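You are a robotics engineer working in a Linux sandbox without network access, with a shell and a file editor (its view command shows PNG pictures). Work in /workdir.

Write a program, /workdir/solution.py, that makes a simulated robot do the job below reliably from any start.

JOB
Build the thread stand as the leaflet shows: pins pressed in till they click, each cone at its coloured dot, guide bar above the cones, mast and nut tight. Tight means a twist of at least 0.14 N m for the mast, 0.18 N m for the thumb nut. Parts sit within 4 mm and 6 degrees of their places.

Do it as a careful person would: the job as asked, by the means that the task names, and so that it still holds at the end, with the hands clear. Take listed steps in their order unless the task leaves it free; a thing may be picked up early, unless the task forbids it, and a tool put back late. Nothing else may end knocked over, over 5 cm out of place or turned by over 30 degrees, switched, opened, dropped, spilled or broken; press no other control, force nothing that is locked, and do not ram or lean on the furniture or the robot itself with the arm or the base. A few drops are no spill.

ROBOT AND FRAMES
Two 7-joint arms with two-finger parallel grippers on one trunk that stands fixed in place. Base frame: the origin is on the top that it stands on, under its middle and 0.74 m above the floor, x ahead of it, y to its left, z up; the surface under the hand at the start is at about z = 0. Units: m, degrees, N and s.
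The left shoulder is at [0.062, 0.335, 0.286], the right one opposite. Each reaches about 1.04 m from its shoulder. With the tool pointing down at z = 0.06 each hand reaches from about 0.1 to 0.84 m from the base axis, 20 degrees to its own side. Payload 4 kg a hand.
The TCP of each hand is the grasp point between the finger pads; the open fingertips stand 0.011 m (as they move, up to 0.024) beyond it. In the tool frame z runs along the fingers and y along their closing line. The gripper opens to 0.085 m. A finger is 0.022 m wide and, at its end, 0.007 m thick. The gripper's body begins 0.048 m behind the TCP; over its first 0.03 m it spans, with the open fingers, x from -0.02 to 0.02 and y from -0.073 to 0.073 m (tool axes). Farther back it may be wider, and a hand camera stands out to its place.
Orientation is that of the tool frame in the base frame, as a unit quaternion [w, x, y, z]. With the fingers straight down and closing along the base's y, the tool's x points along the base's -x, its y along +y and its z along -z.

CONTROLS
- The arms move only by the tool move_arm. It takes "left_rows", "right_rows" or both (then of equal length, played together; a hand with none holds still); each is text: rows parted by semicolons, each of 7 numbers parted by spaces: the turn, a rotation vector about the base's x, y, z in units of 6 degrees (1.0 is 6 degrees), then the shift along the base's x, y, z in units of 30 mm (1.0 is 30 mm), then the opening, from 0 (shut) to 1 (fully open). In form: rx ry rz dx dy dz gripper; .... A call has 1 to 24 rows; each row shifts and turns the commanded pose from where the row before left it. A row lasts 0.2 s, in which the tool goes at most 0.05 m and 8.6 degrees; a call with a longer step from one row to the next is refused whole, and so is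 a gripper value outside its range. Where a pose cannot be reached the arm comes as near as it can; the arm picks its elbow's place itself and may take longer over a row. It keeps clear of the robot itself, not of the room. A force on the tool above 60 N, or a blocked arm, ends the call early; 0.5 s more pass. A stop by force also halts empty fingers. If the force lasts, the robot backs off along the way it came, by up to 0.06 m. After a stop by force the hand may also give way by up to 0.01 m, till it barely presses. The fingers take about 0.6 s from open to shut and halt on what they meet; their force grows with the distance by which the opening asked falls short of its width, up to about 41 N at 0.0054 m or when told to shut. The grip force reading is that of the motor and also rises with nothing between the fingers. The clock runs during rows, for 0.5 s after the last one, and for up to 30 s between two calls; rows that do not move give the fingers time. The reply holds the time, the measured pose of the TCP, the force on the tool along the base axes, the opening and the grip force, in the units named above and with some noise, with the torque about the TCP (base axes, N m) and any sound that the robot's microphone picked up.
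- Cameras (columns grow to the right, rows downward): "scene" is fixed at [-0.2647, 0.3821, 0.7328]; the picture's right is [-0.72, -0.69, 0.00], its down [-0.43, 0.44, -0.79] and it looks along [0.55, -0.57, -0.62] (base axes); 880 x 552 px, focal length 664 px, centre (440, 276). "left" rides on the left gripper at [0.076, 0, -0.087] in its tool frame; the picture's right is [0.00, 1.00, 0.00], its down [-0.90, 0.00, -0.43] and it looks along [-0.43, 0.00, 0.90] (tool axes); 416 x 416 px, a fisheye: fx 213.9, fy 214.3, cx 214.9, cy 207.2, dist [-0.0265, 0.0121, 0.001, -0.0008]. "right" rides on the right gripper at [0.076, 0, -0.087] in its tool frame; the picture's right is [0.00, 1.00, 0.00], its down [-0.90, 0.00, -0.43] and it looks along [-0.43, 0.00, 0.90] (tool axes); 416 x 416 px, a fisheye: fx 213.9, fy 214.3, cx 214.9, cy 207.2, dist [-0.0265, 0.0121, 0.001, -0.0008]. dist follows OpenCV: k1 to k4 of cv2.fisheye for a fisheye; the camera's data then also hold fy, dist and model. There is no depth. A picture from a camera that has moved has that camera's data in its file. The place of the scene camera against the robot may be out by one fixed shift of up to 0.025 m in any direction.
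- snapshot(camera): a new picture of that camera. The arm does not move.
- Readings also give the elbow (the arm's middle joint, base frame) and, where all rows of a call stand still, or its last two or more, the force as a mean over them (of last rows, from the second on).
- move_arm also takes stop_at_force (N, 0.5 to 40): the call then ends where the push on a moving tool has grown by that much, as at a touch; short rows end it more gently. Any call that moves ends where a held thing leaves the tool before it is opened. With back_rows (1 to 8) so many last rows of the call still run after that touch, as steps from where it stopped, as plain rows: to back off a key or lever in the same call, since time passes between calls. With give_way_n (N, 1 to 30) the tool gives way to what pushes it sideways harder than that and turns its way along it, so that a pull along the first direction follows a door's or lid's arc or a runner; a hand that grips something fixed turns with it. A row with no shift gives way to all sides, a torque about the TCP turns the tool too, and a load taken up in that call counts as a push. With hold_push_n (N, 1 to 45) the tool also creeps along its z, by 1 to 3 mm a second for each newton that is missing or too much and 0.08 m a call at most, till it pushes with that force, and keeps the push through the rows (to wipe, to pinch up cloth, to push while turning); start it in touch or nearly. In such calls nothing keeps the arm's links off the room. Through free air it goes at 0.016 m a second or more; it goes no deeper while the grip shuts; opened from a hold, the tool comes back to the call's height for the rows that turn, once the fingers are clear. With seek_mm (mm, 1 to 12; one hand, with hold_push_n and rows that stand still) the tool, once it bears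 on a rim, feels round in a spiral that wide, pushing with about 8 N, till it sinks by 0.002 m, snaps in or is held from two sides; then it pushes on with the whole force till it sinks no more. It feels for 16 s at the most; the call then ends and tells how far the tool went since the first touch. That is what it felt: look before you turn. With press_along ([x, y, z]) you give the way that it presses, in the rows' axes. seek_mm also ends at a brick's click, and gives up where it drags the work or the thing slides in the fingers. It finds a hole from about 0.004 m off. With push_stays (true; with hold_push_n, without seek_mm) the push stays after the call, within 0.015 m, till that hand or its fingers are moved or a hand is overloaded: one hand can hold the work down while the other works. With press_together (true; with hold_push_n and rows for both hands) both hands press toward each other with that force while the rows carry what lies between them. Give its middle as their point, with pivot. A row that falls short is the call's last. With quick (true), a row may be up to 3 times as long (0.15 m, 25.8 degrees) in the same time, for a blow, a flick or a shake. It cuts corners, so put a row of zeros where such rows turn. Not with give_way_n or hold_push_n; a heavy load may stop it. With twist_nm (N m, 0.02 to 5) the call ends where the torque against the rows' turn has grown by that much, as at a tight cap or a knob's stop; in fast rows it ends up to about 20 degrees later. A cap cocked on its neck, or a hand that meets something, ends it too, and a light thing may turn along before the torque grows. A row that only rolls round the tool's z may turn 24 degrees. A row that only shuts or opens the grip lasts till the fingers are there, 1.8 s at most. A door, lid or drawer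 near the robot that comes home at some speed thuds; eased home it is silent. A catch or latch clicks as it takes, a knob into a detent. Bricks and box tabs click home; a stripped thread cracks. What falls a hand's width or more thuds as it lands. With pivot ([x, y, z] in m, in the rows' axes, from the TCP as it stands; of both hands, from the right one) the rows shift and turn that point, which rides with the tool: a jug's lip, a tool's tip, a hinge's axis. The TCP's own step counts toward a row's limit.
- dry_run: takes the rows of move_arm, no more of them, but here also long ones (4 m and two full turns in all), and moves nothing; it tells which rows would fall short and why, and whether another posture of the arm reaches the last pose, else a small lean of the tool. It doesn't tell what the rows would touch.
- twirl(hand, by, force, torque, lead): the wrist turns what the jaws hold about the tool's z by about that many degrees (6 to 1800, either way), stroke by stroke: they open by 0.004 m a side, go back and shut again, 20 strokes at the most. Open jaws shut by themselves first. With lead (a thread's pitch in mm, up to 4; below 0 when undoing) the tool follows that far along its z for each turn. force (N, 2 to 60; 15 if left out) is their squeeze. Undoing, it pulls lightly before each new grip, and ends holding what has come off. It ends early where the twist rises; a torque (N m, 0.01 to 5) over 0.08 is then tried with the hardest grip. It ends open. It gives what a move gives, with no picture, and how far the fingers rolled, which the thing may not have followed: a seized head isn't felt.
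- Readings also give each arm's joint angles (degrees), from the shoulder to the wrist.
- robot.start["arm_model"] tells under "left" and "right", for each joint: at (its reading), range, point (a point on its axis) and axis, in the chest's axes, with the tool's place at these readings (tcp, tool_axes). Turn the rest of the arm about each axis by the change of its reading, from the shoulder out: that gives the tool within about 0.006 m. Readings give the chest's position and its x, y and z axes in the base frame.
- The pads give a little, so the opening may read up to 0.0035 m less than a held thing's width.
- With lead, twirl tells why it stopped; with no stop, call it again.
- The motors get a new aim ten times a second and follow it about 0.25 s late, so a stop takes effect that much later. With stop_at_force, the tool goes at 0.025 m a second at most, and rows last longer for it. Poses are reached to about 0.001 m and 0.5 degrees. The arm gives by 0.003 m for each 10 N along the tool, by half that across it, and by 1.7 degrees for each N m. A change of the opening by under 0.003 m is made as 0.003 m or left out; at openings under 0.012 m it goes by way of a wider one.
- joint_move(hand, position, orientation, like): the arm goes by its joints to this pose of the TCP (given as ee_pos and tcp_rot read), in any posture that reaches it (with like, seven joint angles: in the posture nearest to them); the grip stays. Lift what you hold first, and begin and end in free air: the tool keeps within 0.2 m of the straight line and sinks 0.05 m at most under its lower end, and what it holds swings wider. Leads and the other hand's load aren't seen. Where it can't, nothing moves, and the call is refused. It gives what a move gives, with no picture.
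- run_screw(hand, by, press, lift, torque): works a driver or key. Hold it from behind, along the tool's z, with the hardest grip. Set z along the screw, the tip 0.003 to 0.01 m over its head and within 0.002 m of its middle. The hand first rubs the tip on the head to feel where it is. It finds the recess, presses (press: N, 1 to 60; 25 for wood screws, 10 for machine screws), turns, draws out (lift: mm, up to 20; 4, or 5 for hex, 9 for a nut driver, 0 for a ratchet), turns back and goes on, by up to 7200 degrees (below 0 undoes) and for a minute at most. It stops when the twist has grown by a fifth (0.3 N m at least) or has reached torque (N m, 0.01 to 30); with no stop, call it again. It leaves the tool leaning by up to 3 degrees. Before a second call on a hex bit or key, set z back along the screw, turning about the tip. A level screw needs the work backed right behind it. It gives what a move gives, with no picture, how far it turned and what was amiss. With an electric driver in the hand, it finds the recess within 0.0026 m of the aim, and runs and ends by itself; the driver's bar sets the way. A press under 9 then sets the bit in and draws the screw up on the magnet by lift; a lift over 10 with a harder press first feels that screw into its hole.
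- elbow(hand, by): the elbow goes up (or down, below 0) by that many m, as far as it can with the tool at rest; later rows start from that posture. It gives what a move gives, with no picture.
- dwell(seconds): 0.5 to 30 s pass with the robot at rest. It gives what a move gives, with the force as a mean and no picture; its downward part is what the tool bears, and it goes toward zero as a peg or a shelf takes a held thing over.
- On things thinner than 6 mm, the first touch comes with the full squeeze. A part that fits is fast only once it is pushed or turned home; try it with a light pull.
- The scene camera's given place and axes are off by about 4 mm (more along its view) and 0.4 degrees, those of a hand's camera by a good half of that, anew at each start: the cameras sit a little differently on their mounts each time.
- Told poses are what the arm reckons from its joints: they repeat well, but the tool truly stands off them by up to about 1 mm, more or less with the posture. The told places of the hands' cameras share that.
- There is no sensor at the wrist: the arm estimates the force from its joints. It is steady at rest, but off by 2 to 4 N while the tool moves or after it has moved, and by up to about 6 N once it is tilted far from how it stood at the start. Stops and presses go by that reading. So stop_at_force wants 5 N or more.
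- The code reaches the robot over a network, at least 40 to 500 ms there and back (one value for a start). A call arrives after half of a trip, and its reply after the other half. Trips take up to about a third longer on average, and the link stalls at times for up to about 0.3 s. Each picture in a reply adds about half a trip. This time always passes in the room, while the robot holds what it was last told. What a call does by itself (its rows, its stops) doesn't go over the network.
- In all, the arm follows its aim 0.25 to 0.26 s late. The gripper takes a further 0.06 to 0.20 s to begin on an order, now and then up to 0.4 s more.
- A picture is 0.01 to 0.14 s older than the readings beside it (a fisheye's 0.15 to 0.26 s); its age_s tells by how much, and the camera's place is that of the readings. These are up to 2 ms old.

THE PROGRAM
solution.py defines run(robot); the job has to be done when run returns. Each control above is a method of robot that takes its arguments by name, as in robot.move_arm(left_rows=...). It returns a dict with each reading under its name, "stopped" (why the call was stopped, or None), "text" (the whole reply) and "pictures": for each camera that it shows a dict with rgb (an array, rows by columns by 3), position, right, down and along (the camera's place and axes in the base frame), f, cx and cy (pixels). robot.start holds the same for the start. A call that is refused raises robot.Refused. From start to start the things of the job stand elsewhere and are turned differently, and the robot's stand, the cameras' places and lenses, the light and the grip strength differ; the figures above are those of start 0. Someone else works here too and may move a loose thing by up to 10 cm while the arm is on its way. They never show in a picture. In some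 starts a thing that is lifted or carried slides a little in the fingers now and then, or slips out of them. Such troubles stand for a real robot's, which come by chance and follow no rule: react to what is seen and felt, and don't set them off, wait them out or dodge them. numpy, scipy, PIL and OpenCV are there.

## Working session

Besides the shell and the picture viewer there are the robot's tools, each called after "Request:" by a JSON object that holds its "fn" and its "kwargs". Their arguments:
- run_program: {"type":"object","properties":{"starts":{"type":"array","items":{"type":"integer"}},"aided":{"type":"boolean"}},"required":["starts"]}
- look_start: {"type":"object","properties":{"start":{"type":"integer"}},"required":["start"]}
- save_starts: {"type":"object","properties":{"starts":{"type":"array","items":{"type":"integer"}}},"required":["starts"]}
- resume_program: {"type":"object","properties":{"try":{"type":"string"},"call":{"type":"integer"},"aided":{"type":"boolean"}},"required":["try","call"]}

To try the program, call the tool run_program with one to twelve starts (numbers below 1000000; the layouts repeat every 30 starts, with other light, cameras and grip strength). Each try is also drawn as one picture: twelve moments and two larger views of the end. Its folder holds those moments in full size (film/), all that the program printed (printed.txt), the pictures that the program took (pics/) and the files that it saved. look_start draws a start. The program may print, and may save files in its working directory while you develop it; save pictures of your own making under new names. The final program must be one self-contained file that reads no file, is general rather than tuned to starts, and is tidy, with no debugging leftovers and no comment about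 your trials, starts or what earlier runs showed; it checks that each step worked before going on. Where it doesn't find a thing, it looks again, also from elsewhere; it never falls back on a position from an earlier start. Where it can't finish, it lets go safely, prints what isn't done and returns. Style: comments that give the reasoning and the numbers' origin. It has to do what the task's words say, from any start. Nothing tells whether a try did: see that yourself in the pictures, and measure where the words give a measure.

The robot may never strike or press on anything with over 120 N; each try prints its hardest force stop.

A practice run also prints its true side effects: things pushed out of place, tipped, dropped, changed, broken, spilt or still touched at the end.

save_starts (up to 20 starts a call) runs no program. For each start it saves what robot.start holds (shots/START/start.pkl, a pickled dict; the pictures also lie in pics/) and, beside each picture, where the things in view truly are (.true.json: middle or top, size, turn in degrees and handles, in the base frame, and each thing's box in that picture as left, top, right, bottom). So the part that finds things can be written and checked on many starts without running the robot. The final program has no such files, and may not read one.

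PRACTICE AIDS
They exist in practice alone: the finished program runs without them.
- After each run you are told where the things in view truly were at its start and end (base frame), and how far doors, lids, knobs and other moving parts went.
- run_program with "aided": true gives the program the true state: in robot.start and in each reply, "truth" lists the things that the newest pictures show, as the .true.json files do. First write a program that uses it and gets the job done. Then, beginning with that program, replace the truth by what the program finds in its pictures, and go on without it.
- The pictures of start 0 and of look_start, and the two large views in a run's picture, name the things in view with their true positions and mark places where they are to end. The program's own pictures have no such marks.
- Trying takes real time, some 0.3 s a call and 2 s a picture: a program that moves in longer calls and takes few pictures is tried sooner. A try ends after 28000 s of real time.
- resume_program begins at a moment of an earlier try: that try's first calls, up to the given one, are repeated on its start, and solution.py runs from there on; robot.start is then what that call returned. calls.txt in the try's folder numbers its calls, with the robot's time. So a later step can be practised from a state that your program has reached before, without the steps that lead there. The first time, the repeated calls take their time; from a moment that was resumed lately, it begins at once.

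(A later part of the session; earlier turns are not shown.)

View /workdir/v/a.png

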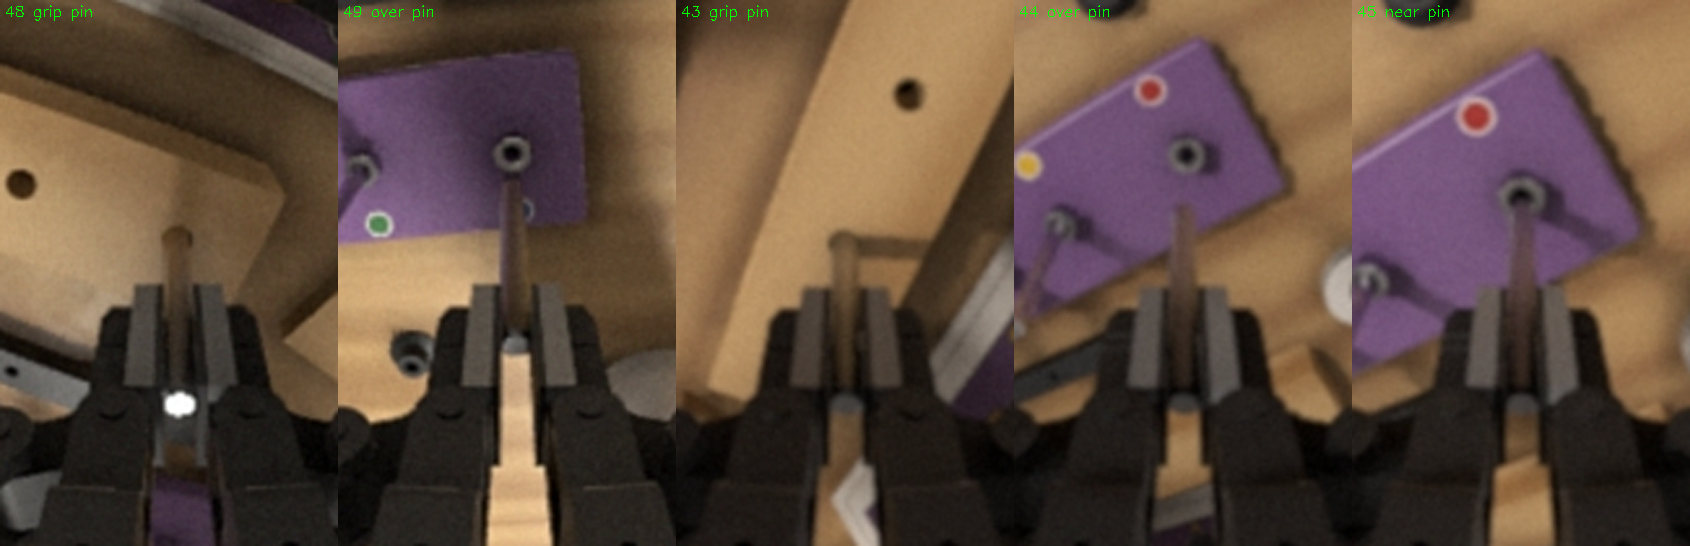

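```bash
cd /workdir && ls && wc -l src/* && cat build.py && cat src/a_head.py src/b_geom.py src/b2_parts.py
```

```text
__pycache__
build.py
cam0.py
core0.py
crop.py
dv.py
lay.py
lg.py
mont.py
ov.py
pics
runs
shots
solution.py
src
start0
v
   22 src/a_head.py
  134 src/b2_parts.py
  198 src/b_geom.py
  130 src/c_view.py
  177 src/d2_find.py
  184 src/d_fit.py
  128 src/e_arm.py
  153 src/f_plan.py
  366 src/g_job.py
   22 src/x_elbow.py
    5 src/x_surv2.py
   52 src/x_survey.py
   55 src/z_dev.py
 1626 total
import sys,re
MODS=['a_head','b_geom','b2_parts','c_view','d_fit','d2_find','e_arm','f_plan','g_job']
def build(final=False,extra=()):
    src='\n\n'.join(open(f'/workdir/src/{m}.py').read() for m in MODS+([] if final else ['z_dev'])+list(extra))
    if final: src=''.join(l for l in src.splitlines(True) if not l.rstrip().endswith('# dev'))
    return src
if __name__=='__main__':
    a=sys.argv[1:]; final='final' in a
    src=build(final,[x for x in a if x!='final']); compile(src,'solution.py','exec'); open('/workdir/solution.py','w').write(src); print(len(src.splitlines()),'lines')
"""Builds the thread stand in the leaflet's order: mast, pins, seats, cones, caps, bar, nut.

Everything is found with the two hand cameras, which are first calibrated on the base's dots.
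Lengths are in metres, angles in degrees, forces in newtons.
"""
import itertools
import re
from collections import Counter
from dataclasses import dataclass, field
from functools import cached_property

import cv2
import numpy as np
from scipy.optimize import least_squares
from scipy.spatial.transform import Rotation

UP = np.array([0.0, 0.0, 1.0])
HANDS = ('left', 'right')


class Trouble(Exception):
    """A step did not work; the caller looks again and retries, or gives up."""
# ---------------------------------------------------------------- geometry

def turn(axis, degrees):
    """Rotation matrices about 'x', 'y' or 'z' for an angle or an array of angles."""
    angle = np.radians(np.asarray(degrees, float))
    i, j = {'x': (1, 2), 'y': (2, 0), 'z': (0, 1)}[axis]
    out = np.zeros(angle.shape + (3, 3)) + np.eye(3)
    out[..., i, i] = out[..., j, j] = np.cos(angle)
    out[..., j, i] = np.sin(angle)
    out[..., i, j] = -np.sin(angle)
    return out


def wrap(degrees, period=360.0):
    return (degrees + period / 2) % period - period / 2


def norm(vectors):
    return np.linalg.norm(vectors, axis=-1)


def unit(vectors):
    return vectors / np.maximum(norm(vectors), 1e-12)[..., None]


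def frame_along(axis):
    """Some frame whose z is the given direction."""
    z = unit(np.asarray(axis, float))
    x = unit(np.cross([0, 1, 0] if abs(z[1]) < 0.9 else [1, 0, 0], z))
    return np.column_stack([x, np.cross(z, x), z])


def tool_frame(yaw, tilt=0.0):
    """Fingers down, camera toward -x; then leant by tilt (camera on top) and turned by yaw."""
    return turn('z', yaw) @ turn('y', tilt) @ np.diag([-1.0, 1.0, -1.0])


@dataclass
class Solid:
    """An obstacle: a box, or a cylinder about its frame's z."""
    centre: np.ndarray
    half: tuple
    frame: np.ndarray
    round: bool = False

    def distance(self, points):
        local = np.abs((points - self.centre) @ self.frame)
        if self.round:
            over = np.stack([np.hypot(local[..., 0], local[..., 1]), local[..., 2]], -1)
        else:
            over = local
        over = over - self.half
        return norm(np.maximum(over, 0)) + np.minimum(over.max(-1), 0)


def box(centre, half, frame=np.eye(3)):
    return Solid(np.asarray(centre, float), tuple(half), frame)


def rod(start, end, radius):
    start, end = np.asarray(start, float), np.asarray(end, float)
    return Solid((start + end) / 2, (radius, norm(end - start) / 2), frame_along(end - start), True)


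def clearance(centres, radii, solids):
    """Least gap between sets of balls (centres: ... x balls x 3) and the solids, up to 0.1 m."""
    gap = np.full(centres.shape[:-2], 0.1)
    low, high = centres.reshape(-1, 3).min(0), centres.reshape(-1, 3).max(0)
    for solid in solids:
        apart = norm(solid.centre - np.clip(solid.centre, low, high))
        if apart < norm(solid.half) + radii.max() + 0.1:
            gap = np.minimum(gap, (solid.distance(centres) - radii).min(-1))
    return gap


# ---------------------------------------------------------------- the robot's shape

# Link lengths and joint ranges as robot.start['arm_model'] gives them. The links' small sideways
# offsets are left out, which costs up to 15 mm: good enough to choose postures and to keep the
# arm's links clear, while the hand's own clearance is always worked out from its exact pose.
SIDE = {'left': 1, 'right': -1}
UPPER_ARM, FOREARM, WRIST_TO_TCP = 0.4208, 0.3143, 0.3095
JOINT_LOW = np.array([-175, -126, -175, 2, -175, -117, -175.0])
JOINT_HIGH = np.array([175, 126, 175, 145, 175, 117, 175.0])
FULL_OPENING = 0.085
FINGER_HALF_WIDTH = 0.011


def shoulder(hand):
    return np.array([0.06, 0.33 * SIDE[hand], 0.2858])


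def forward(hand, joints):
    """Elbow, wrist, TCP and tool frame for joint angles (... x 7)."""
    q = np.moveaxis(np.asarray(joints, float), -1, 0)
    side = SIDE[hand]
    frame = turn('z', -side * q[0]) @ turn('y', q[1])
    elbow = shoulder(hand) + UPPER_ARM * frame[..., 2]
    frame = frame @ turn('z', side * q[2]) @ turn('y', q[3])
    wrist = elbow + FOREARM * frame[..., 2]
    frame = frame @ turn('z', side * q[4]) @ turn('y', q[5]) @ turn('z', side * q[6] + 180)
    return elbow, wrist, wrist + WRIST_TO_TCP * frame[..., 2], frame


def split_zyz(frame, flip):
    """Angles a, b, c with frame = Rz(a) Ry(b) Rz(c); flip picks the solution with b < 0."""
    first = np.degrees(np.arctan2(frame[..., 1, 2], frame[..., 0, 2]))
    bend = np.degrees(np.arccos(np.clip(frame[..., 2, 2], -1, 1)))
    last = np.degrees(np.arctan2(frame[..., 2, 1], -frame[..., 2, 0]))
    return wrap(first + 180 * flip), np.where(flip, -bend, bend), wrap(last + 180 * flip)


def inverse(hand, tcp, frame, swivel=0.0, flip=False):
    """Joint angles for TCP poses, with the elbow swung by swivel out of its highest place.

    Beyond reach the elbow comes out straight, which lies outside its range.
    """
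    reach = tcp - WRIST_TO_TCP * frame[..., 2] - shoulder(hand)
    length = np.clip(norm(reach), 0.15, UPPER_ARM + FOREARM - 1e-5)[..., None]
    along = unit(reach)
    foot = (UPPER_ARM ** 2 - FOREARM ** 2 + length ** 2) / (2 * length)
    rise = unit(UP - along * along[..., 2:])
    swivel = np.radians(swivel)[..., None]
    rise = np.cos(swivel) * rise + np.sin(swivel) * np.cross(along, rise)
    upper = unit(along * foot + rise * np.sqrt(UPPER_ARM ** 2 - foot ** 2))
    fore = unit(along * length - upper * UPPER_ARM)
    hinge = unit(np.cross(upper, fore))
    first = np.stack([np.cross(hinge, upper), hinge, upper], -1)
    a1, q2, a3 = split_zyz(first, first[..., 2, 0] > 0)
    q4 = np.degrees(np.arccos(np.clip((upper * fore).sum(-1), -1, 1)))
    rest = np.swapaxes(first @ turn('y', q4), -1, -2) @ frame @ turn('z', 180)
    a5, q6, a7 = split_zyz(rest, flip)
    side = SIDE[hand]
    return np.stack(np.broadcast_arrays(-side * a1, q2, side * a3, q4, side * a5, q6, side * a7), -1)


def joint_margin(joints):
    return np.minimum(joints - JOINT_LOW, JOINT_HIGH - joints).min(-1)


def fingertip(width):
    """How far the fingertips stand beyond the TCP: they swing on links 57 mm long."""
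    return np.sqrt(0.05715 ** 2 - (width / 2 - 0.0052) ** 2) - 0.0323


def hand_balls(width, closing_to=None):
    """Balls (x, y, z, radius; tool frame) that cover the gripper, its cameras and the wrist.

    The outline is measured in pictures of the gripper, in mm.
    """
    y, z = 500 * width, 1000 * fingertip(width if closing_to is None else closing_to)
    finger = [(x, y + 3.5, z - 4, 4) for x in (-7.5, 0, 7.5)]
    finger += [(x, y + r - 1, z - back, r) for x in (-5, 5) for back, r in ((14, 6), (25, 7))]
    finger += [(0, y + 11, z - 37, 12), (0, y + 18, z - 51, 14)]
    finger += [(x, 30 + 0.5 * y, -57, 15) for x in (-5, 5)]
    finger += [(x, 44 + 0.3 * y, -80, 16) for x in (-5, 5)]
    finger += [(0, 13, -68, 21), (-41, 7, -101, 16), (-41, 7, -114, 16), (55, 28, -153, 24)]
    balls = finger + [(x, -side, back, r) for x, side, back, r in finger]
    balls += [(0, 0, -112, 38), (0, 0, -135, 39), (82, 0, -100, 21), (52, 0, -115, 14)]
    balls += [(55, 0, -153, 24)] + [(0, 0, -back, 46) for back in (170, 205, 240, 275)]
    return np.array(balls) / 1000


def placed(balls, tcp, frame):
    """Centres of tool-frame balls at the given poses."""
    return tcp[..., None, :] + balls[:, :3] @ np.swapaxes(frame, -1, -2)


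def link_balls(hand, joints):
    """Balls along the forearm and the outer half of the upper arm; 60 mm covers the housings."""
    elbow, wrist = (point[..., None, :] for point in forward(hand, joints)[:2])
    upper = shoulder(hand) + np.linspace(0.45, 1, 5)[:, None] * (elbow - shoulder(hand))
    fore = elbow + np.linspace(0.2, 1, 5)[:, None] * (wrist - elbow)
    return np.concatenate([upper, fore], -2), np.full(10, 0.06)


def arm_solids(hand, joints):
    """An arm as an obstacle for the other one."""
    elbow, wrist, tcp, _ = forward(hand, joints)
    return [rod(shoulder(hand), elbow, 0.07), rod(elbow, wrist, 0.07), rod(wrist, tcp, 0.1)]


def trunk_solids():
    """The two arms' pedestals and the camera post between them, as the pictures show them."""
    solids = [rod([0, 0, 0], [0, 0, 0.08], 0.052), rod([0, 0, 0], [0, 0, 0.15], 0.035),
              box([-0.01, 0, 0.14], (0.085, 0.03, 0.018)),
              rod([0.01, 0, 0.15], [-0.25, 0, 0.9], 0.03)]
    for hand in HANDS:
        x, y, z = shoulder(hand)
        solids += [rod([x, y, 0], [x, y, z], 0.05), box([x - 0.05, y, 0.04], (0.03, 0.04, 0.04)),
                   rod([x, y, z - 0.05], [x, y, z + 0.06], 0.072)]
    return solids


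def trunk_balls():
    """The same, roughly, as balls: for what they hide from a camera."""
    balls = [(0, 0, 0.03, 0.05), (0, 0, 0.08, 0.04)] + [(x, 0, 0.14, 0.028) for x in (-0.06, -0.02, 0.02, 0.05)]
    return balls + [(*shoulder(hand)[:2], z, 0.046) for hand in HANDS for z in np.arange(0.03, 0.32, 0.04)]
# ---------------------------------------------------------------- the kit
# All sizes were measured in the hand cameras' pictures or felt with the fingers.

BASE_HALF = (0.155, 0.0425)
BASE_TOP = 0.016
SOCKETS = (-0.122, -0.052, 0.052, 0.122)      # along the base
SOCKET_TOP = 0.027
DOT_SIDE = -0.032                             # each socket's dot lies this far across the base
PIN_SPACING = 0.05                            # in the block that the pins come in
PIN_FOOT, MAST_FOOT = 0.005, 0.012            # heights at which they stand in their holders
LEAFLET_HALF = 0.215
CONE_COLOURS = ('red', 'yellow', 'green', 'blue')


@dataclass(frozen=True)
class Kind:
    name: str
    body: tuple      # stacked cylinders: (radius, lower end, upper end) from the part's foot
    rims: tuple      # circles that show as edges: (radius, height)
    width: float     # where it is gripped
    low: float       # the fingertips stay this far above its foot
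    mid: float       # the height on its axis that lies on the pads' middle line
    tilts: tuple     # leans of the tool with which it can be fitted, the best first
    entry: float     # height of its foot above the table where it meets its pin, stud or socket
    rest: float      # where it comes to bear, before any pressing or screwing
    home: float      # and where it ends

    @property
    def height(self):
        return self.body[-1][2]

    @property
    def above(self):
        """How far the hand rises from its grip till the fingertips are above the part."""
        return self.height - self.low + 0.004


LEANS = (0, 12, -12, 24, -24, 36, -36)
MAST = Kind('mast', ((0.009, 0, 0.012), (0.006, 0.012, 0.124), (0.0125, 0.124, 0.15), (0.003, 0.15, 0.172)),
            ((0.0125, 0.15),), 0.025, 0.128, 0.14, (0,), 0.030, 0.020, BASE_TOP)
PIN = Kind('pin', ((0.004, 0, 0.096),), ((0.0037, 0.0955),),
           0.008, 0.066, 0.083, LEANS, SOCKET_TOP, 0.021, BASE_TOP)
# A seat goes 96 mm down its pin, which passes the palm only if the tool leans by 27 degrees or more.
SEAT = Kind('seat', ((0.024, 0, 0.013),), ((0.0235, 0.013), (0.009, 0.013)),
            0.047, 0.003, 0.016, (36, 43, 30, 50), 0.112, BASE_TOP, BASE_TOP)
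CONE = Kind('cone', ((0.021, 0, 0.021), (0.019, 0.021, 0.042), (0.017, 0.042, 0.055), (0.013, 0.055, 0.062)),
            ((0.013, 0.062), (0.0047, 0.062)), 0.038, 0.03, 0.046, LEANS, 0.112, 0.029, 0.029)
CAP = Kind('cap', ((0.016, 0, 0.005), (0.0085, 0.005, 0.016)), ((0.016, 0.003), (0.0085, 0.016), (0.0043, 0.016)),
           0.017, 0.0065, 0.016, LEANS, 0.112, 0.091, 0.091)
BAR = Kind('bar', ((0.009, 0, 0.012),), ((0.0035, 0.012),), 0.018, 0.003, 0.014, (0, 12, 24), 0.188, 0.166, 0.166)
NUT = Kind('nut', ((0.0135, 0, 0.016),), ((0.0135, 0.016), (0.003, 0.016)),
           0.027, 0.004, 0.014, (0,), 0.188, 0.184, 0.178)
BAR_HALF = (0.138, 0.009, 0.006)


@dataclass(eq=False)
class Part:
    kind: Kind
    foot: np.ndarray
    frame: np.ndarray = field(default_factory=lambda: np.eye(3))
    colour: str = ''

    def at(self, point):
        return self.foot + self.frame @ point

    @property
    def yaw(self):
        return np.degrees(np.arctan2(self.frame[1, 0], self.frame[0, 0]))

    def carried(self, origin, frame):
        """The same part in the frame that this origin and frame are given in."""
        return Part(self.kind, origin + frame @ self.foot, frame @ self.frame, self.colour)

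    def solids(self):
        if self.kind is BAR:
            return [box(self.at(UP * BAR_HALF[2]), BAR_HALF, self.frame)]
        return [rod(self.at(UP * low), self.at(UP * high), radius) for radius, low, high in self.kind.body]

    def balls(self):
        """Balls (x, y, z, radius) that fill out the part."""
        if self.kind is BAR:
            balls = [(x, 0, 0.006, 0.01) for x in np.linspace(-0.13, 0.13, 15)]
        else:
            balls = [(0, 0, z, radius) for radius, low, high in self.kind.body
                     for z in np.linspace(low, high, int((high - low) / 0.015) + 3)[1:-1]]
        return np.array([[*self.at(ball[:3]), ball[3]] for ball in balls])


@dataclass
class Base:
    middle: np.ndarray
    yaw: float

    def at(self, along, across=0.0, height=0.0):
        return self.middle + turn('z', self.yaw) @ [along, across, height]

    def solids(self):
        plate = box(self.at(0, 0, BASE_TOP / 2), (*BASE_HALF, BASE_TOP / 2), turn('z', self.yaw))
        sockets = [rod(self.at(along), self.at(along, 0, SOCKET_TOP), 0.008) for along in SOCKETS]
        return [plate, rod(self.at(0), self.at(0, 0, MAST.entry), 0.003)] + sockets


@dataclass(frozen=True)
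class Step:
    """A part and its place along the base."""
    kind: Kind
    along: float = 0.0
    colour: str = ''

    def __str__(self):
        where = f' at socket {SOCKETS.index(self.along) + 1}' if self.along else ''
        return f'{self.colour} {self.kind.name}{where}'.strip()

    def part(self, base):
        return Part(self.kind, base.at(self.along, 0, self.kind.home), turn('z', base.yaw), self.colour)


def furniture(leaflet):
    """The leaflet, which leans back by 31 degrees; and, less sure, the carton beside it and the wall."""
    edge, frame = leaflet[0], turn('z', leaflet[1])
    sheet = box(edge + frame @ [0.08, 0, 0.133], (0.004, LEAFLET_HALF + 0.01, 0.157), frame @ turn('y', 31))
    carton = box(edge + frame @ [0.09, -LEAFLET_HALF - 0.2, 0.045], (0.09, 0.17, 0.045), frame)
    return sheet, [carton, box([edge[0] + 0.29, 0, 1], (0.1, 2, 1))]


def holders(parts):
    """The wooden plate under the mast and the block under the pins; both stay when the parts are gone."""
    solids = [rod(part.foot - MAST_FOOT * UP, part.foot, 0.04) for part in parts if part.kind is MAST]
    pins = [part.foot * [1, 1, 0] for part in parts if part.kind is PIN]
    if len(pins) > 1:
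        first, last = max(itertools.combinations(pins, 2), key=lambda ends: norm(ends[0] - ends[1]))
        yaw = np.degrees(np.arctan2(*(last - first)[1::-1]))
        solids.append(box((first + last) / 2, (norm(last - first) / 2 + 0.028, 0.022, 0.025), turn('z', yaw)))
    return solids
```

```bash
cd /workdir && cat src/c_view.py src/d_fit.py src/d2_find.py
```

```text
# ---------------------------------------------------------------- pictures

# Colours as log ratios to the table's wood, which takes out light and colour cast:
# (green, red over green, blue over green). Measured on the parts in the hand cameras' pictures.
COLOURS = {'wood': (0, 0, 0), 'white': (0.55, -0.21, 0.26), 'grey': (0, -0.18, 0.22),
           'black': (-0.9, -0.19, 0.22), 'purple': (-0.2, 0.04, 0.6), 'red': (-1.1, 0.8, -0.05),
           'yellow': (-0.3, 0.08, -0.9), 'green': (-0.6, -0.53, -0.3), 'blue': (-0.9, -0.37, 0.62)}
CAMERA_IN_TOOL = np.array([0.076, 0, -0.087])
LENS_CIRCLE = 228        # pixels from the centre; beyond it the fisheye's picture is black


def sample(image, pixels):
    """Interpolated values of an image at pixels of any shape."""
    flat = pixels.reshape(-1, 2).astype(np.float32)
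    rows = np.resize(flat, (len(flat) // 1000 + 1, 1000, 2))    # remap wants a map under 32768 wide
    values = cv2.remap(image, rows, None, cv2.INTER_LINEAR)
    return values.reshape((-1,) + image.shape[2:])[:len(flat)].reshape(pixels.shape[:-1] + image.shape[2:])


def table_grid(low, high, step):
    """Points at z = 0, in rows along x and columns along y."""
    x, y = np.meshgrid(np.arange(low[0], high[0], step), np.arange(low[1], high[1], step), indexing='ij')
    return np.stack([x, y, np.zeros_like(x)], -1)


class Camera:
    """What is learnt about a hand's camera: how it sits on its mount, and how it shows the wood."""

    def __init__(self):
        self.mount = np.zeros(6)
        self.wood = None

    def learn_wood(self, views):
        self.wood = np.median(np.concatenate([view.table_pixels() for view in views]), 0).astype(float)
        # Where a channel clips on the wood, its level follows from the gripper's neutral palm.
        palm = np.mean([view.rgb[375:405, 180:250] for view in views], (0, 1, 2))
        _, red, blue = COLOURS['black']
        from_palm = self.wood[1] * palm / palm[1] * np.exp([-red, 0, -blue])
        self.wood = np.where(self.wood > 245, np.maximum(from_palm, self.wood), self.wood)


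class View:
    """One picture of a hand's fisheye camera, with the pose and opening of that hand."""

    def __init__(self, camera, picture, tcp, tool, width):
        self.camera, self.rgb = camera, picture['rgb']
        self.tcp, self.tool, self.width = tcp, tool, width
        self.focal = np.array([picture['f'], picture['fy']])
        self.middle = np.array([picture['cx'], picture['cy']])
        self.dist = np.asarray(picture['dist'])
        self.told_place = np.asarray(picture['position'], float)
        axes = np.column_stack([picture['right'], picture['down'], picture['along']])
        self.told_axes = Rotation.from_matrix(axes).as_matrix()
        self.set_mount(camera.mount)

    def set_mount(self, mount):
        """Corrects the told camera pose by a shift and a rotation vector in the camera's axes."""
        self.place = self.told_place + self.told_axes @ mount[:3]
        self.axes = self.told_axes @ Rotation.from_rotvec(mount[3:]).as_matrix()

    def stretch(self, angle):
        square, k = angle * angle, self.dist
        return 1 + square * (k[0] + square * (k[1] + square * (k[2] + square * k[3])))

    def project(self, points):
        local = (points - self.place) @ self.axes
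        off_axis = np.maximum(np.hypot(local[..., 0], local[..., 1]), 1e-9)
        angle = np.minimum(np.arctan2(off_axis, local[..., 2]), 1.5)
        scale = angle * self.stretch(angle) / off_axis
        return local[..., :2] * scale[..., None] * self.focal + self.middle

    def ray(self, pixels):
        flat = (np.asarray(pixels, float) - self.middle) / self.focal
        angle = radius = np.maximum(norm(flat), 1e-9)
        for _ in range(4):
            angle = radius / self.stretch(angle)
        sideways = flat * (np.sin(angle) / radius)[..., None]
        return np.concatenate([sideways, np.cos(angle)[..., None]], -1) @ self.axes.T

    @cached_property
    def free_depth(self):
        """For each pixel, how far its ray goes before it meets the robot; 0 outside the lens."""
        pixels = np.dstack(np.meshgrid(np.arange(self.rgb.shape[1]), np.arange(self.rgb.shape[0])))
        rays = self.ray(pixels)
        balls = hand_balls(self.width)
        balls = balls[balls[:, 2] > -0.09]
        balls[:, :3] = placed(balls, self.tcp, self.tool)
        depth = np.full(pixels.shape[:2], 9.0, np.float32)
        for *centre, radius in [*balls, *trunk_balls()]:
            centre = centre - self.place
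            along = rays @ centre
            chord = (radius + 0.0015) ** 2 - (centre @ centre - along ** 2)
            hit = (chord > 0) & (along > 0)
            depth[hit] = np.minimum(depth[hit], along[hit] - np.sqrt(chord[hit]))
        depth[norm(pixels - self.middle) > LENS_CIRCLE] = 0
        depth[:3] = depth[-3:] = depth[:, :3] = depth[:, -3:] = 0
        return depth

    def shows(self, points):
        return sample(self.free_depth, self.project(points)) > norm(points - self.place)

    def table_pixels(self):
        """Pixels of the table in front of the robot, most of which are bare wood."""
        points = table_grid((0.08, -0.45), (0.45, 0.25), 0.01)
        return sample(self.rgb, self.project(points[self.shows(points)]))

    @cached_property
    def colours(self):
        """For each name in COLOURS, how likely each pixel has that colour."""
        image = cv2.GaussianBlur(self.rgb.astype(np.float32), (0, 0), 0.7) + 1
        logs, grain = np.log(image), (1.5 / image[..., ::2]) ** 2
        costs = []
        for name, (light, red, blue) in COLOURS.items():
            plain = np.float32(np.log(self.camera.wood + 1) + light + [red, 0, blue])
            brighter = logs[..., 1] - plain[1]
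            brighter[(image[..., 1] > 250) & (brighter < 0)] = 0
            # Shadow darkens a pixel but keeps its tint, as far as no channel is clipped.
            error = logs - np.minimum(plain + brighter[..., None], np.float32(np.log(256)))
            shadow = {'wood': 0.6, 'white': 0.25, 'grey': 0.25}.get(name, 0.45)
            variance = np.float32(0.07 + 0.2 * np.hypot(red, blue)) ** 2 + grain
            tint = (error[..., ::2] - error[..., 1:2]) ** 2 / variance + np.log(variance)
            costs.append((brighter / np.where(brighter > 0, 0.25, shadow)) ** 2 + tint.sum(-1))
        odds = np.exp((np.min(costs, 0) - costs) / 2)
        return dict(zip(COLOURS, (odds / odds.sum(0)).astype(np.float32)))

    @cached_property
    def slopes(self):
        """Each channel's gradient along the columns and the rows, in units of the wood's brightness."""
        image = cv2.GaussianBlur(self.rgb / self.camera.wood, (0, 0), 0.8).astype(np.float32)
        return [cv2.Sobel(image, -1, *order, ksize=1, scale=0.5) for order in ((1, 0), (0, 1))]
# ---------------------------------------------------------------- fitting edges

EDGE_POINTS = 8          # points to an edge


def circle_edges(radius, centre, arcs=4):
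    """A level circle as arcs; an edge is an array of points x (place, direction) x 3."""
    angle = (np.arange(arcs * EDGE_POINTS) + 0.5) * 2 * np.pi / (arcs * EDGE_POINTS)
    cos, sin, zero = np.cos(angle), np.sin(angle), 0 * angle
    places = centre + radius * np.column_stack([cos, sin, zero])
    return np.stack([places, np.column_stack([-sin, cos, zero])], 1).reshape(arcs, EDGE_POINTS, 2, 3)


def line_edges(start, end, pieces=1):
    start, end = np.asarray(start, float), np.asarray(end, float)
    share = (np.arange(pieces * EDGE_POINTS)[:, None] + 0.5) / (pieces * EDGE_POINTS)
    places = start + share * (end - start)
    return np.stack([places, unit(end - start) + 0 * places], 1).reshape(pieces, EDGE_POINTS, 2, 3)


def moved_edges(edges, origin, frame):
    edges = edges @ frame.T
    edges[:, :, 0] += origin
    return edges


def edge_scorer(view, edges, hidden=False):
    """A function that rates how well the picture has these edges at other places.

    An edge counts by the mean colour step across it, whatever its sign. The square root keeps one
    strong edge from outweighing the rest. It takes the edges' points as (trials x edges x points x 3).
    """
    points, directions = edges[:, :, 0], edges[:, :, 1]
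    along = unit(view.project(points + 1e-4 * directions) - view.project(points))
    weight = (view.shows(points) & ~hidden) / EDGE_POINTS
    across = [(along[..., 1] * weight)[..., None], (-along[..., 0] * weight)[..., None]]

    def score(trials):
        pixels = view.project(trials)
        step = sum(sample(slope, pixels) * normal for slope, normal in zip(view.slopes, across))
        return np.sqrt(norm(step.sum(-2)) * weight.sum(-1)).sum(-1) / max(weight.sum(), 1)
    return score


def climb(score, spans, steps):
    """The best offsets within +-spans on a grid of these steps, refined to a ninth of a step."""
    spans, steps = np.asarray(spans, float), np.asarray(steps, float)
    best = np.zeros(len(spans))
    for _ in range(3):
        axes = [np.arange(-count, count + 1) * step for count, step in zip(np.round(spans / steps), steps)]
        trials = best + np.stack(np.meshgrid(*axes), -1).reshape(-1, len(spans))
        scores = np.concatenate([score(part) for part in np.array_split(trials, len(trials) // 500 + 1)])
        best = trials[scores.argmax()]
        spans, steps = np.where(spans > 0, steps * 2 / 3, 0), steps / 3
    return best, scores.max()


def hidden_by(view, edges, solids):
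    """Which of the edges' points lie behind one of the solids."""
    points = edges[:, :, 0, None]
    probes = points + unit(view.place - points) * np.arange(0.002, 0.2, 0.003)[:, None]
    hidden = np.zeros(edges.shape[:2], bool)
    for solid in solids:
        hidden |= (solid.distance(probes) < -0.0005).any(-1)
    return hidden


def fit_level(views, edges_in, middle, span, twist=0.0, solids=()):
    """The level shift and the turn about middle that best lay the edges_in(view) onto the views.

    Returns these and their score. Edges behind the solids do not count.
    """
    models = [edges_in(view) for view in views]
    scorers = [edge_scorer(view, edges, hidden_by(view, edges, solids)) for view, edges in zip(views, models)]
    pixel = min(norm(middle - view.place) / view.focal[0] for view in views)
    reach = max(norm(edges[:, :, 0] - middle).max() for edges in models)

    def score(trials):
        frames = np.swapaxes(turn('z', trials[:, 2]), 1, 2)[:, None]
        middles = (middle + trials * [1, 1, 0])[:, None, None]
        return np.mean([scorer((edges[:, :, 0] - middle) @ frames + middles)
                        for scorer, edges in zip(scorers, models)], 0)
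    found, best = climb(score, [span, span, twist], [pixel, pixel, np.degrees(pixel / reach)])
    note(views, models, middle, found, best, solids)  # dev
    return found * [1, 1, 0], found[2], best


def part_edges(view, part):
    """A part's rims, and the outlines of its long cylinders as this camera sees them."""
    edges = [circle_edges(radius, height * UP) for radius, height in part.kind.rims]
    if part.kind is BAR:
        corners = np.array([[1, 1, 2], [-1, 1, 2], [-1, -1, 2], [1, -1, 2]]) * BAR_HALF
        edges += [circle_edges(0.0025, [along, 0, BAR.height], 2) for along in SOCKETS]
        edges += [line_edges(corners[i - 1], corners[i], 4 if i % 2 else 1) for i in range(4)]
    if part.kind in (MAST, PIN):
        side = unit(np.cross(UP, (view.place - part.foot) @ part.frame))
        edges += [line_edges(sign * radius * side + max(low, 0.025) * UP, sign * radius * side + high * UP,
                             1 + int((high - low) / 0.04))
                  for radius, low, high in part.kind.body if high > 0.025 for sign in (-1, 1)]
    return moved_edges(np.concatenate(edges), part.foot, part.frame)


def fit_part(views, part, span, solids=()):
    """The part where the views show it, within span of where it is thought to be; and the score."""
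    shift, twist, score = fit_level(views, lambda view: part_edges(view, part), part.at(UP * part.kind.height),
                                    span, 2.0 if part.kind is BAR else 0.0, [*part.solids(), *solids])
    return Part(part.kind, part.foot + shift, turn('z', twist) @ part.frame, part.colour), score


# ---------------------------------------------------------------- calibrating a camera

def ring_edges(view, centre, half_width):
    """Both sides of a bright ring of 6.2 mm radius; blur keeps them at least 1.2 pixels from its middle."""
    half_width = max(half_width, 1.2 * norm(centre - view.place) / view.focal[0])
    return np.concatenate([circle_edges(0.0062 + side * half_width, centre, 2) for side in (-1, 1)])


def dot_edges(view, centre):
    return ring_edges(view, centre, 0.0009)


def socket_edges(view, centre):
    return ring_edges(view, centre, 0.002)


def fit_base(views, base, span, solids=()):
    """The base where the views show it, by its dots, its sockets and its outline; and the score."""
    corners = [base.at(x * BASE_HALF[0], y * BASE_HALF[1], BASE_TOP) for x, y in ((1, 1), (-1, 1), (-1, -1), (1, -1))]
    outline = [line_edges(corners[i - 1], corners[i], 3 if i % 2 else 2) for i in range(4)]

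    def edges_in(view):
        return np.concatenate(outline + [dot_edges(view, base.at(along, DOT_SIDE, BASE_TOP)) for along in SOCKETS]
                              + [socket_edges(view, base.at(along, 0, SOCKET_TOP)) for along in SOCKETS])
    shift, twist, score = fit_level(views, edges_in, base.middle, span, np.degrees(span / BASE_HALF[0]), solids)
    return Base(base.middle + shift, base.yaw + twist), score


def calibrate(camera, stations, base):
    """Finds the camera's mount from the base's dots and sockets; returns the base as it then sees it.

    A station is a list of views that differ only by the last joint's roll, so they share the
    arm's own small error of up to 1 mm, which is solved for alongside.
    """
    marks = [(dot_edges, (along, DOT_SIDE, BASE_TOP)) for along in SOCKETS]
    marks += [(socket_edges, (along, 0, SOCKET_TOP)) for along in SOCKETS]
    sightings = []
    for number, views in enumerate(stations):
        for view in views:
            seen = [(edges(view, base.at(*mark)), mark) for edges, mark in marks]
            seen = [(edges, mark) for edges, mark in seen if view.shows(edges[:, :, 0]).all()
                    and norm(base.at(*mark) - view.place) < 0.45]
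            if len(seen) < 3:
                continue
            # The whole pattern is laid on first, so that no mark is taken for its neighbour.
            common = fit_level([view], lambda _: np.concatenate([edges for edges, _ in seen]), base.middle, 0.012)[0]
            for edges, mark in seen:
                edges = moved_edges(edges, common, np.eye(3))
                shift, _, score = fit_level([view], lambda _: edges, base.at(*mark), 0.003)
                if score > 0.25:
                    sightings.append((number, view, mark, view.project(base.at(*mark) + common + shift)))
    if len(sightings) < 20:
        raise Trouble("too few of the base's marks are in view to calibrate the camera")

    def residuals(unknowns):
        mount, errors = unknowns[:6], unknowns[9:].reshape(-1, 6)
        trial = Base(np.append(unknowns[6:8], 0), unknowns[8])
        for view in itertools.chain(*stations):
            view.set_mount(mount)
        misses = []
        for number, view, mark, pixel in sightings:
            point = trial.at(*mark)
            point = point + errors[number, :3] + np.cross(errors[number, 3:], point - view.tcp)
            misses.append((view.project(point) - pixel) / 0.2)
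        # The priors are the errors' stated sizes: 2.5 mm and 0.3 degrees for the mount.
        priors = [mount / np.repeat([0.0025, 0.005], 3), (errors / np.repeat([5e-4, 1e-3], 3)).ravel()]
        return np.concatenate(misses + priors)
    start = np.r_[camera.mount, base.middle[:2], base.yaw, np.zeros(6 * len(stations))]
    fit = least_squares(residuals, start, loss='soft_l1', x_scale='jac', ftol=1e-4)
    misses = norm(residuals(fit.x)[:2 * len(sightings)].reshape(-1, 2)) * 0.2
    dbg('calib', len(sightings), 'miss', np.percentile(misses, [50, 90, 100]).round(2), 'mount', (fit.x[:3] * 1000).round(2), np.degrees(fit.x[3:6]).round(2), 'base', fit.x[6:9], 'err', (fit.x[9:].reshape(-1, 6)[:2] * 1000).round(1).tolist())  # dev
    if np.median(misses) > 0.7:
        raise Trouble('the views of the base do not agree with each other')
    camera.mount = fit.x[:6]
    return Base(np.append(fit.x[6:8], 0), fit.x[8])
# ---------------------------------------------------------------- finding the parts

MAP_STEP = 0.002
MAP = table_grid((-0.08, -0.8), (0.66, 0.54), MAP_STEP)      # all of the table that the hands reach
NEUTRAL = ('white', 'grey', 'black')


class TableMap:
    """The colours of several views, laid onto levels above the table.

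    A thing is sharp on the level of its own height, and a smear on the others.
    """

    def __init__(self, views):
        self.views, self.levels = views, {}

    def layers(self, names, height):
        """For each view, the likelihood of these colours and the view's weight."""
        if height not in self.levels:
            points = MAP + height * UP
            self.levels[height] = [(view.project(points).astype(np.float32),
                                    np.float32(view.shows(points) / norm(points - view.place) ** 6))
                                   for view in self.views]
        found = [sample(sum(view.colours[name] for name in names), pixels)
                 for view, (pixels, _) in zip(self.views, self.levels[height])]
        return np.array(found), np.array([weight for _, weight in self.levels[height]])

    def mean(self, names, height):
        found, weights = self.layers(names, height)
        return (found * weights).sum(0) / (weights.sum(0) + 1)

    def agreed(self, names, height):
        """High only where at least two views, and all near ones, have these colours."""
        found, weights = self.layers(names, height)
        near = weights >= np.maximum(np.sort(weights, 0)[-2] / 3, 1)
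        count = near.sum(0)
        return np.float32(np.exp((np.log(found + 0.03) * near).sum(0) / np.maximum(count, 1)) * (count > 1))


def share(image, inside, size):
    """The image's mean over the shape inside(x, y) around each place."""
    offsets = np.arange(-round(size / MAP_STEP), round(size / MAP_STEP) + 1) * MAP_STEP
    kernel = inside(offsets[:, None], offsets[None, :]).astype(np.float32)
    return cv2.filter2D(image, -1, kernel / kernel.sum(), borderType=cv2.BORDER_REPLICATE)


def ring_share(image, inner, outer):
    return share(image, lambda x, y: (np.hypot(x, y) >= inner) & (np.hypot(x, y) <= outer), outer)


def best_turned(rate, yaws):
    """The place and yaw where rate(share_of) is highest; share_of takes shapes in the turned axes."""
    best = (-1, None, None)
    for yaw in yaws:
        cos, sin = np.cos(np.radians(yaw)), np.sin(np.radians(yaw))
        scores = rate(lambda image, inside, size: share(
            image, lambda x, y: inside(x * cos + y * sin, y * cos - x * sin), size))
        if scores.max() > best[0]:
            best = (scores.max(), MAP.reshape(-1, 3)[scores.argmax()].copy(), yaw)
    return best


def find_oblong(image, half, rim):
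    """Score, middle and yaw of an oblong of that colour, with a rim that is not."""
    def within(grow):
        return lambda u, v: (abs(u) <= half[0] + grow) & (abs(v) <= half[1] + grow)

    def beside(u, v):
        return within(rim)(u, v) & (abs(v) > half[1] + 0.004)

    def beyond(u, v):
        return (abs(v) <= half[1]) & (abs(u) > half[0] + 0.002) & (abs(u) <= half[0] + rim)

    def rate(share_of):
        size = np.hypot(half[0] + rim, half[1] + rim)
        return share_of(image, within(-0.002), size) * (
            1 - share_of(image, beside, size)) * (1 - 0.5 * share_of(image, beyond, size))
    rough = best_turned(rate, np.arange(0, 180, 4.0))[2]
    return best_turned(rate, rough + np.arange(-2.5, 2.6, 0.5))


def find_base(views):
    """The base, with its dots on the side that DOT_SIDE names; None if it is not in the views."""
    score, middle, yaw = find_oblong(TableMap(views).mean(('purple', 'blue'), BASE_TOP), BASE_HALF, 0.016)
    dbg('base', score, middle, yaw)  # dev
    if score < 0.45:
        return None

    def dot_score(base):
        dots = [base.at(along, DOT_SIDE, BASE_TOP) for along in SOCKETS]
        return sum(fit_level([view], lambda _: dot_edges(view, dot), dot, 0.005)[2] for view in views for dot in dots)
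    return max((Base(middle, wrap(yaw + half_turn)) for half_turn in (0, 180)), key=dot_score)


def read_dots(views, base):
    """The colour of each socket's dot: the order of the four colours that fits the close views best."""
    tints = []
    for along in SOCKETS:
        centre = base.at(along, DOT_SIDE, BASE_TOP)
        points = circle_edges(0.002, centre)[:, :, 0].reshape(-1, 3)
        logs = np.median([np.log((sample(view.rgb, view.project(points)).mean(0) + 1) / view.camera.wood)
                          for view in views if view.shows(points).all()], 0)
        tints.append(logs[::2] - logs[1])
    return min(itertools.permutations(CONE_COLOURS), key=lambda order: sum(
        norm(tint - COLOURS[name][1:]) ** 2 for tint, name in zip(tints, order)))


def find_leaflet(table):
    """Middle and yaw of the leaflet's lower edge: paper beyond it, wood before it and at its ends."""
    paper = 1 - table.mean(('wood', 'yellow'), 0.0)
    white = table.mean(('white', 'grey'), 0.0)

    def rate(share_of):
        def band(image, near, far, start, end):
            return share_of(image, lambda u, v: (u > near) & (u < far) & (abs(v) >= start) & (abs(v) < end), 0.22)
        return (band(white, 0.002, 0.04, 0, LEAFLET_HALF) * (1 - band(paper, -0.016, -0.002, 0, LEAFLET_HALF))
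                * (1 - 0.5 * band(paper, 0, 0.016, LEAFLET_HALF + 0.004, LEAFLET_HALF + 0.03)))
    score, middle, yaw = best_turned(rate, np.arange(-20, 21, 2.0))
    dbg('leaflet', score, middle, yaw)  # dev
    return (middle, yaw) if score > 0.3 else None


def peaks(scores, count, least, apart):
    """Up to count places with a score of at least least, no nearer to each other than apart."""
    scores, found = scores.copy(), []
    while len(found) < count and scores.max() >= least:
        found.append(MAP.reshape(-1, 3)[scores.argmax()].copy())
        dbg('   peak', float(scores.max()), found[-1][:2])  # dev
        scores[norm(MAP - found[-1]) < apart] = 0
    dbg('   next', float(scores.max()), MAP.reshape(-1, 3)[scores.argmax()][:2])  # dev
    return found


def find_parts(table, wanted, taken):
    """The loose parts. wanted counts them by kind or cone colour; taken are solids where none can be."""
    parts, free = [], np.ones(MAP.shape[:2], bool)

    def block(solids, margin):
        for solid in solids:
            free[solid.distance(MAP + 0.006 * UP) < margin] = False

    def add(kind, scores, count, least, height=0.0, colour=''):
        dbg(kind.name, colour)  # dev
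        for place in peaks(scores * free, count, least, 0.025):
            parts.append(Part(kind, place + height * UP, colour=colour))
            block(parts[-1].solids(), 0.008)

    block(taken, 0.008)
    black = table.mean(('black',), 0.01)
    if wanted[BAR]:
        score, middle, yaw = find_oblong(black * free, BAR_HALF, 0.014)
        dbg('bar', score, middle, yaw)  # dev
        if score > 0.4:
            parts.append(Part(BAR, middle, turn('z', yaw)))
            block(parts[-1].solids(), 0.008)
    top = table.mean(('white', 'grey'), CONE.height)
    top = ring_share(top, 0.006, 0.011) * (1 - ring_share(top, 0.017, 0.022))
    for colour in CONE_COLOURS:
        thread = np.minimum(1, 3 * ring_share(table.mean((colour,), 0.025), 0, 0.019))
        add(CONE, top * thread, wanted[colour], 0.15, colour=colour)
    white = table.mean(('white', 'grey'), SEAT.height)
    add(SEAT, ring_share(white, 0.012, 0.021) * (1 - ring_share(white, 0.029, 0.036))
        * (1 - ring_share(white, 0, 0.006)), wanted[SEAT], 0.2)
    add(CAP, ring_share(black, 0, 0.012) * (1 - ring_share(black, 0.021, 0.027)) ** 3, wanted[CAP], 0.3)
    brass = table.mean(('yellow',), 0.01)
    add(NUT, ring_share(brass, 0.004, 0.011) * (1 - ring_share(brass, 0.019, 0.025)) ** 3
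        * ring_share(1 - table.mean(('white',), 0.0), 0.019, 0.03), wanted[NUT], 0.3)
    # The steel mirrors the table, so only its level top faces show: as grey spots against the wood.
    if wanted[MAST]:
        height = MAST_FOOT + MAST.rims[0][1]
        add(MAST, ring_share(table.agreed(NEUTRAL, height), 0, 0.011) * ring_share(
            table.mean(('wood', 'yellow'), height), 0.016, 0.024), 1, 0.15, MAST_FOOT)
    if wanted[PIN]:
        height = PIN_FOOT + PIN.height
        add(PIN, ring_share(table.agreed(NEUTRAL, height), 0, 0.003) * ring_share(
            table.mean(('wood', 'yellow'), height), 0.007, 0.012), wanted[PIN], 0.1, PIN_FOOT)
    return parts
```

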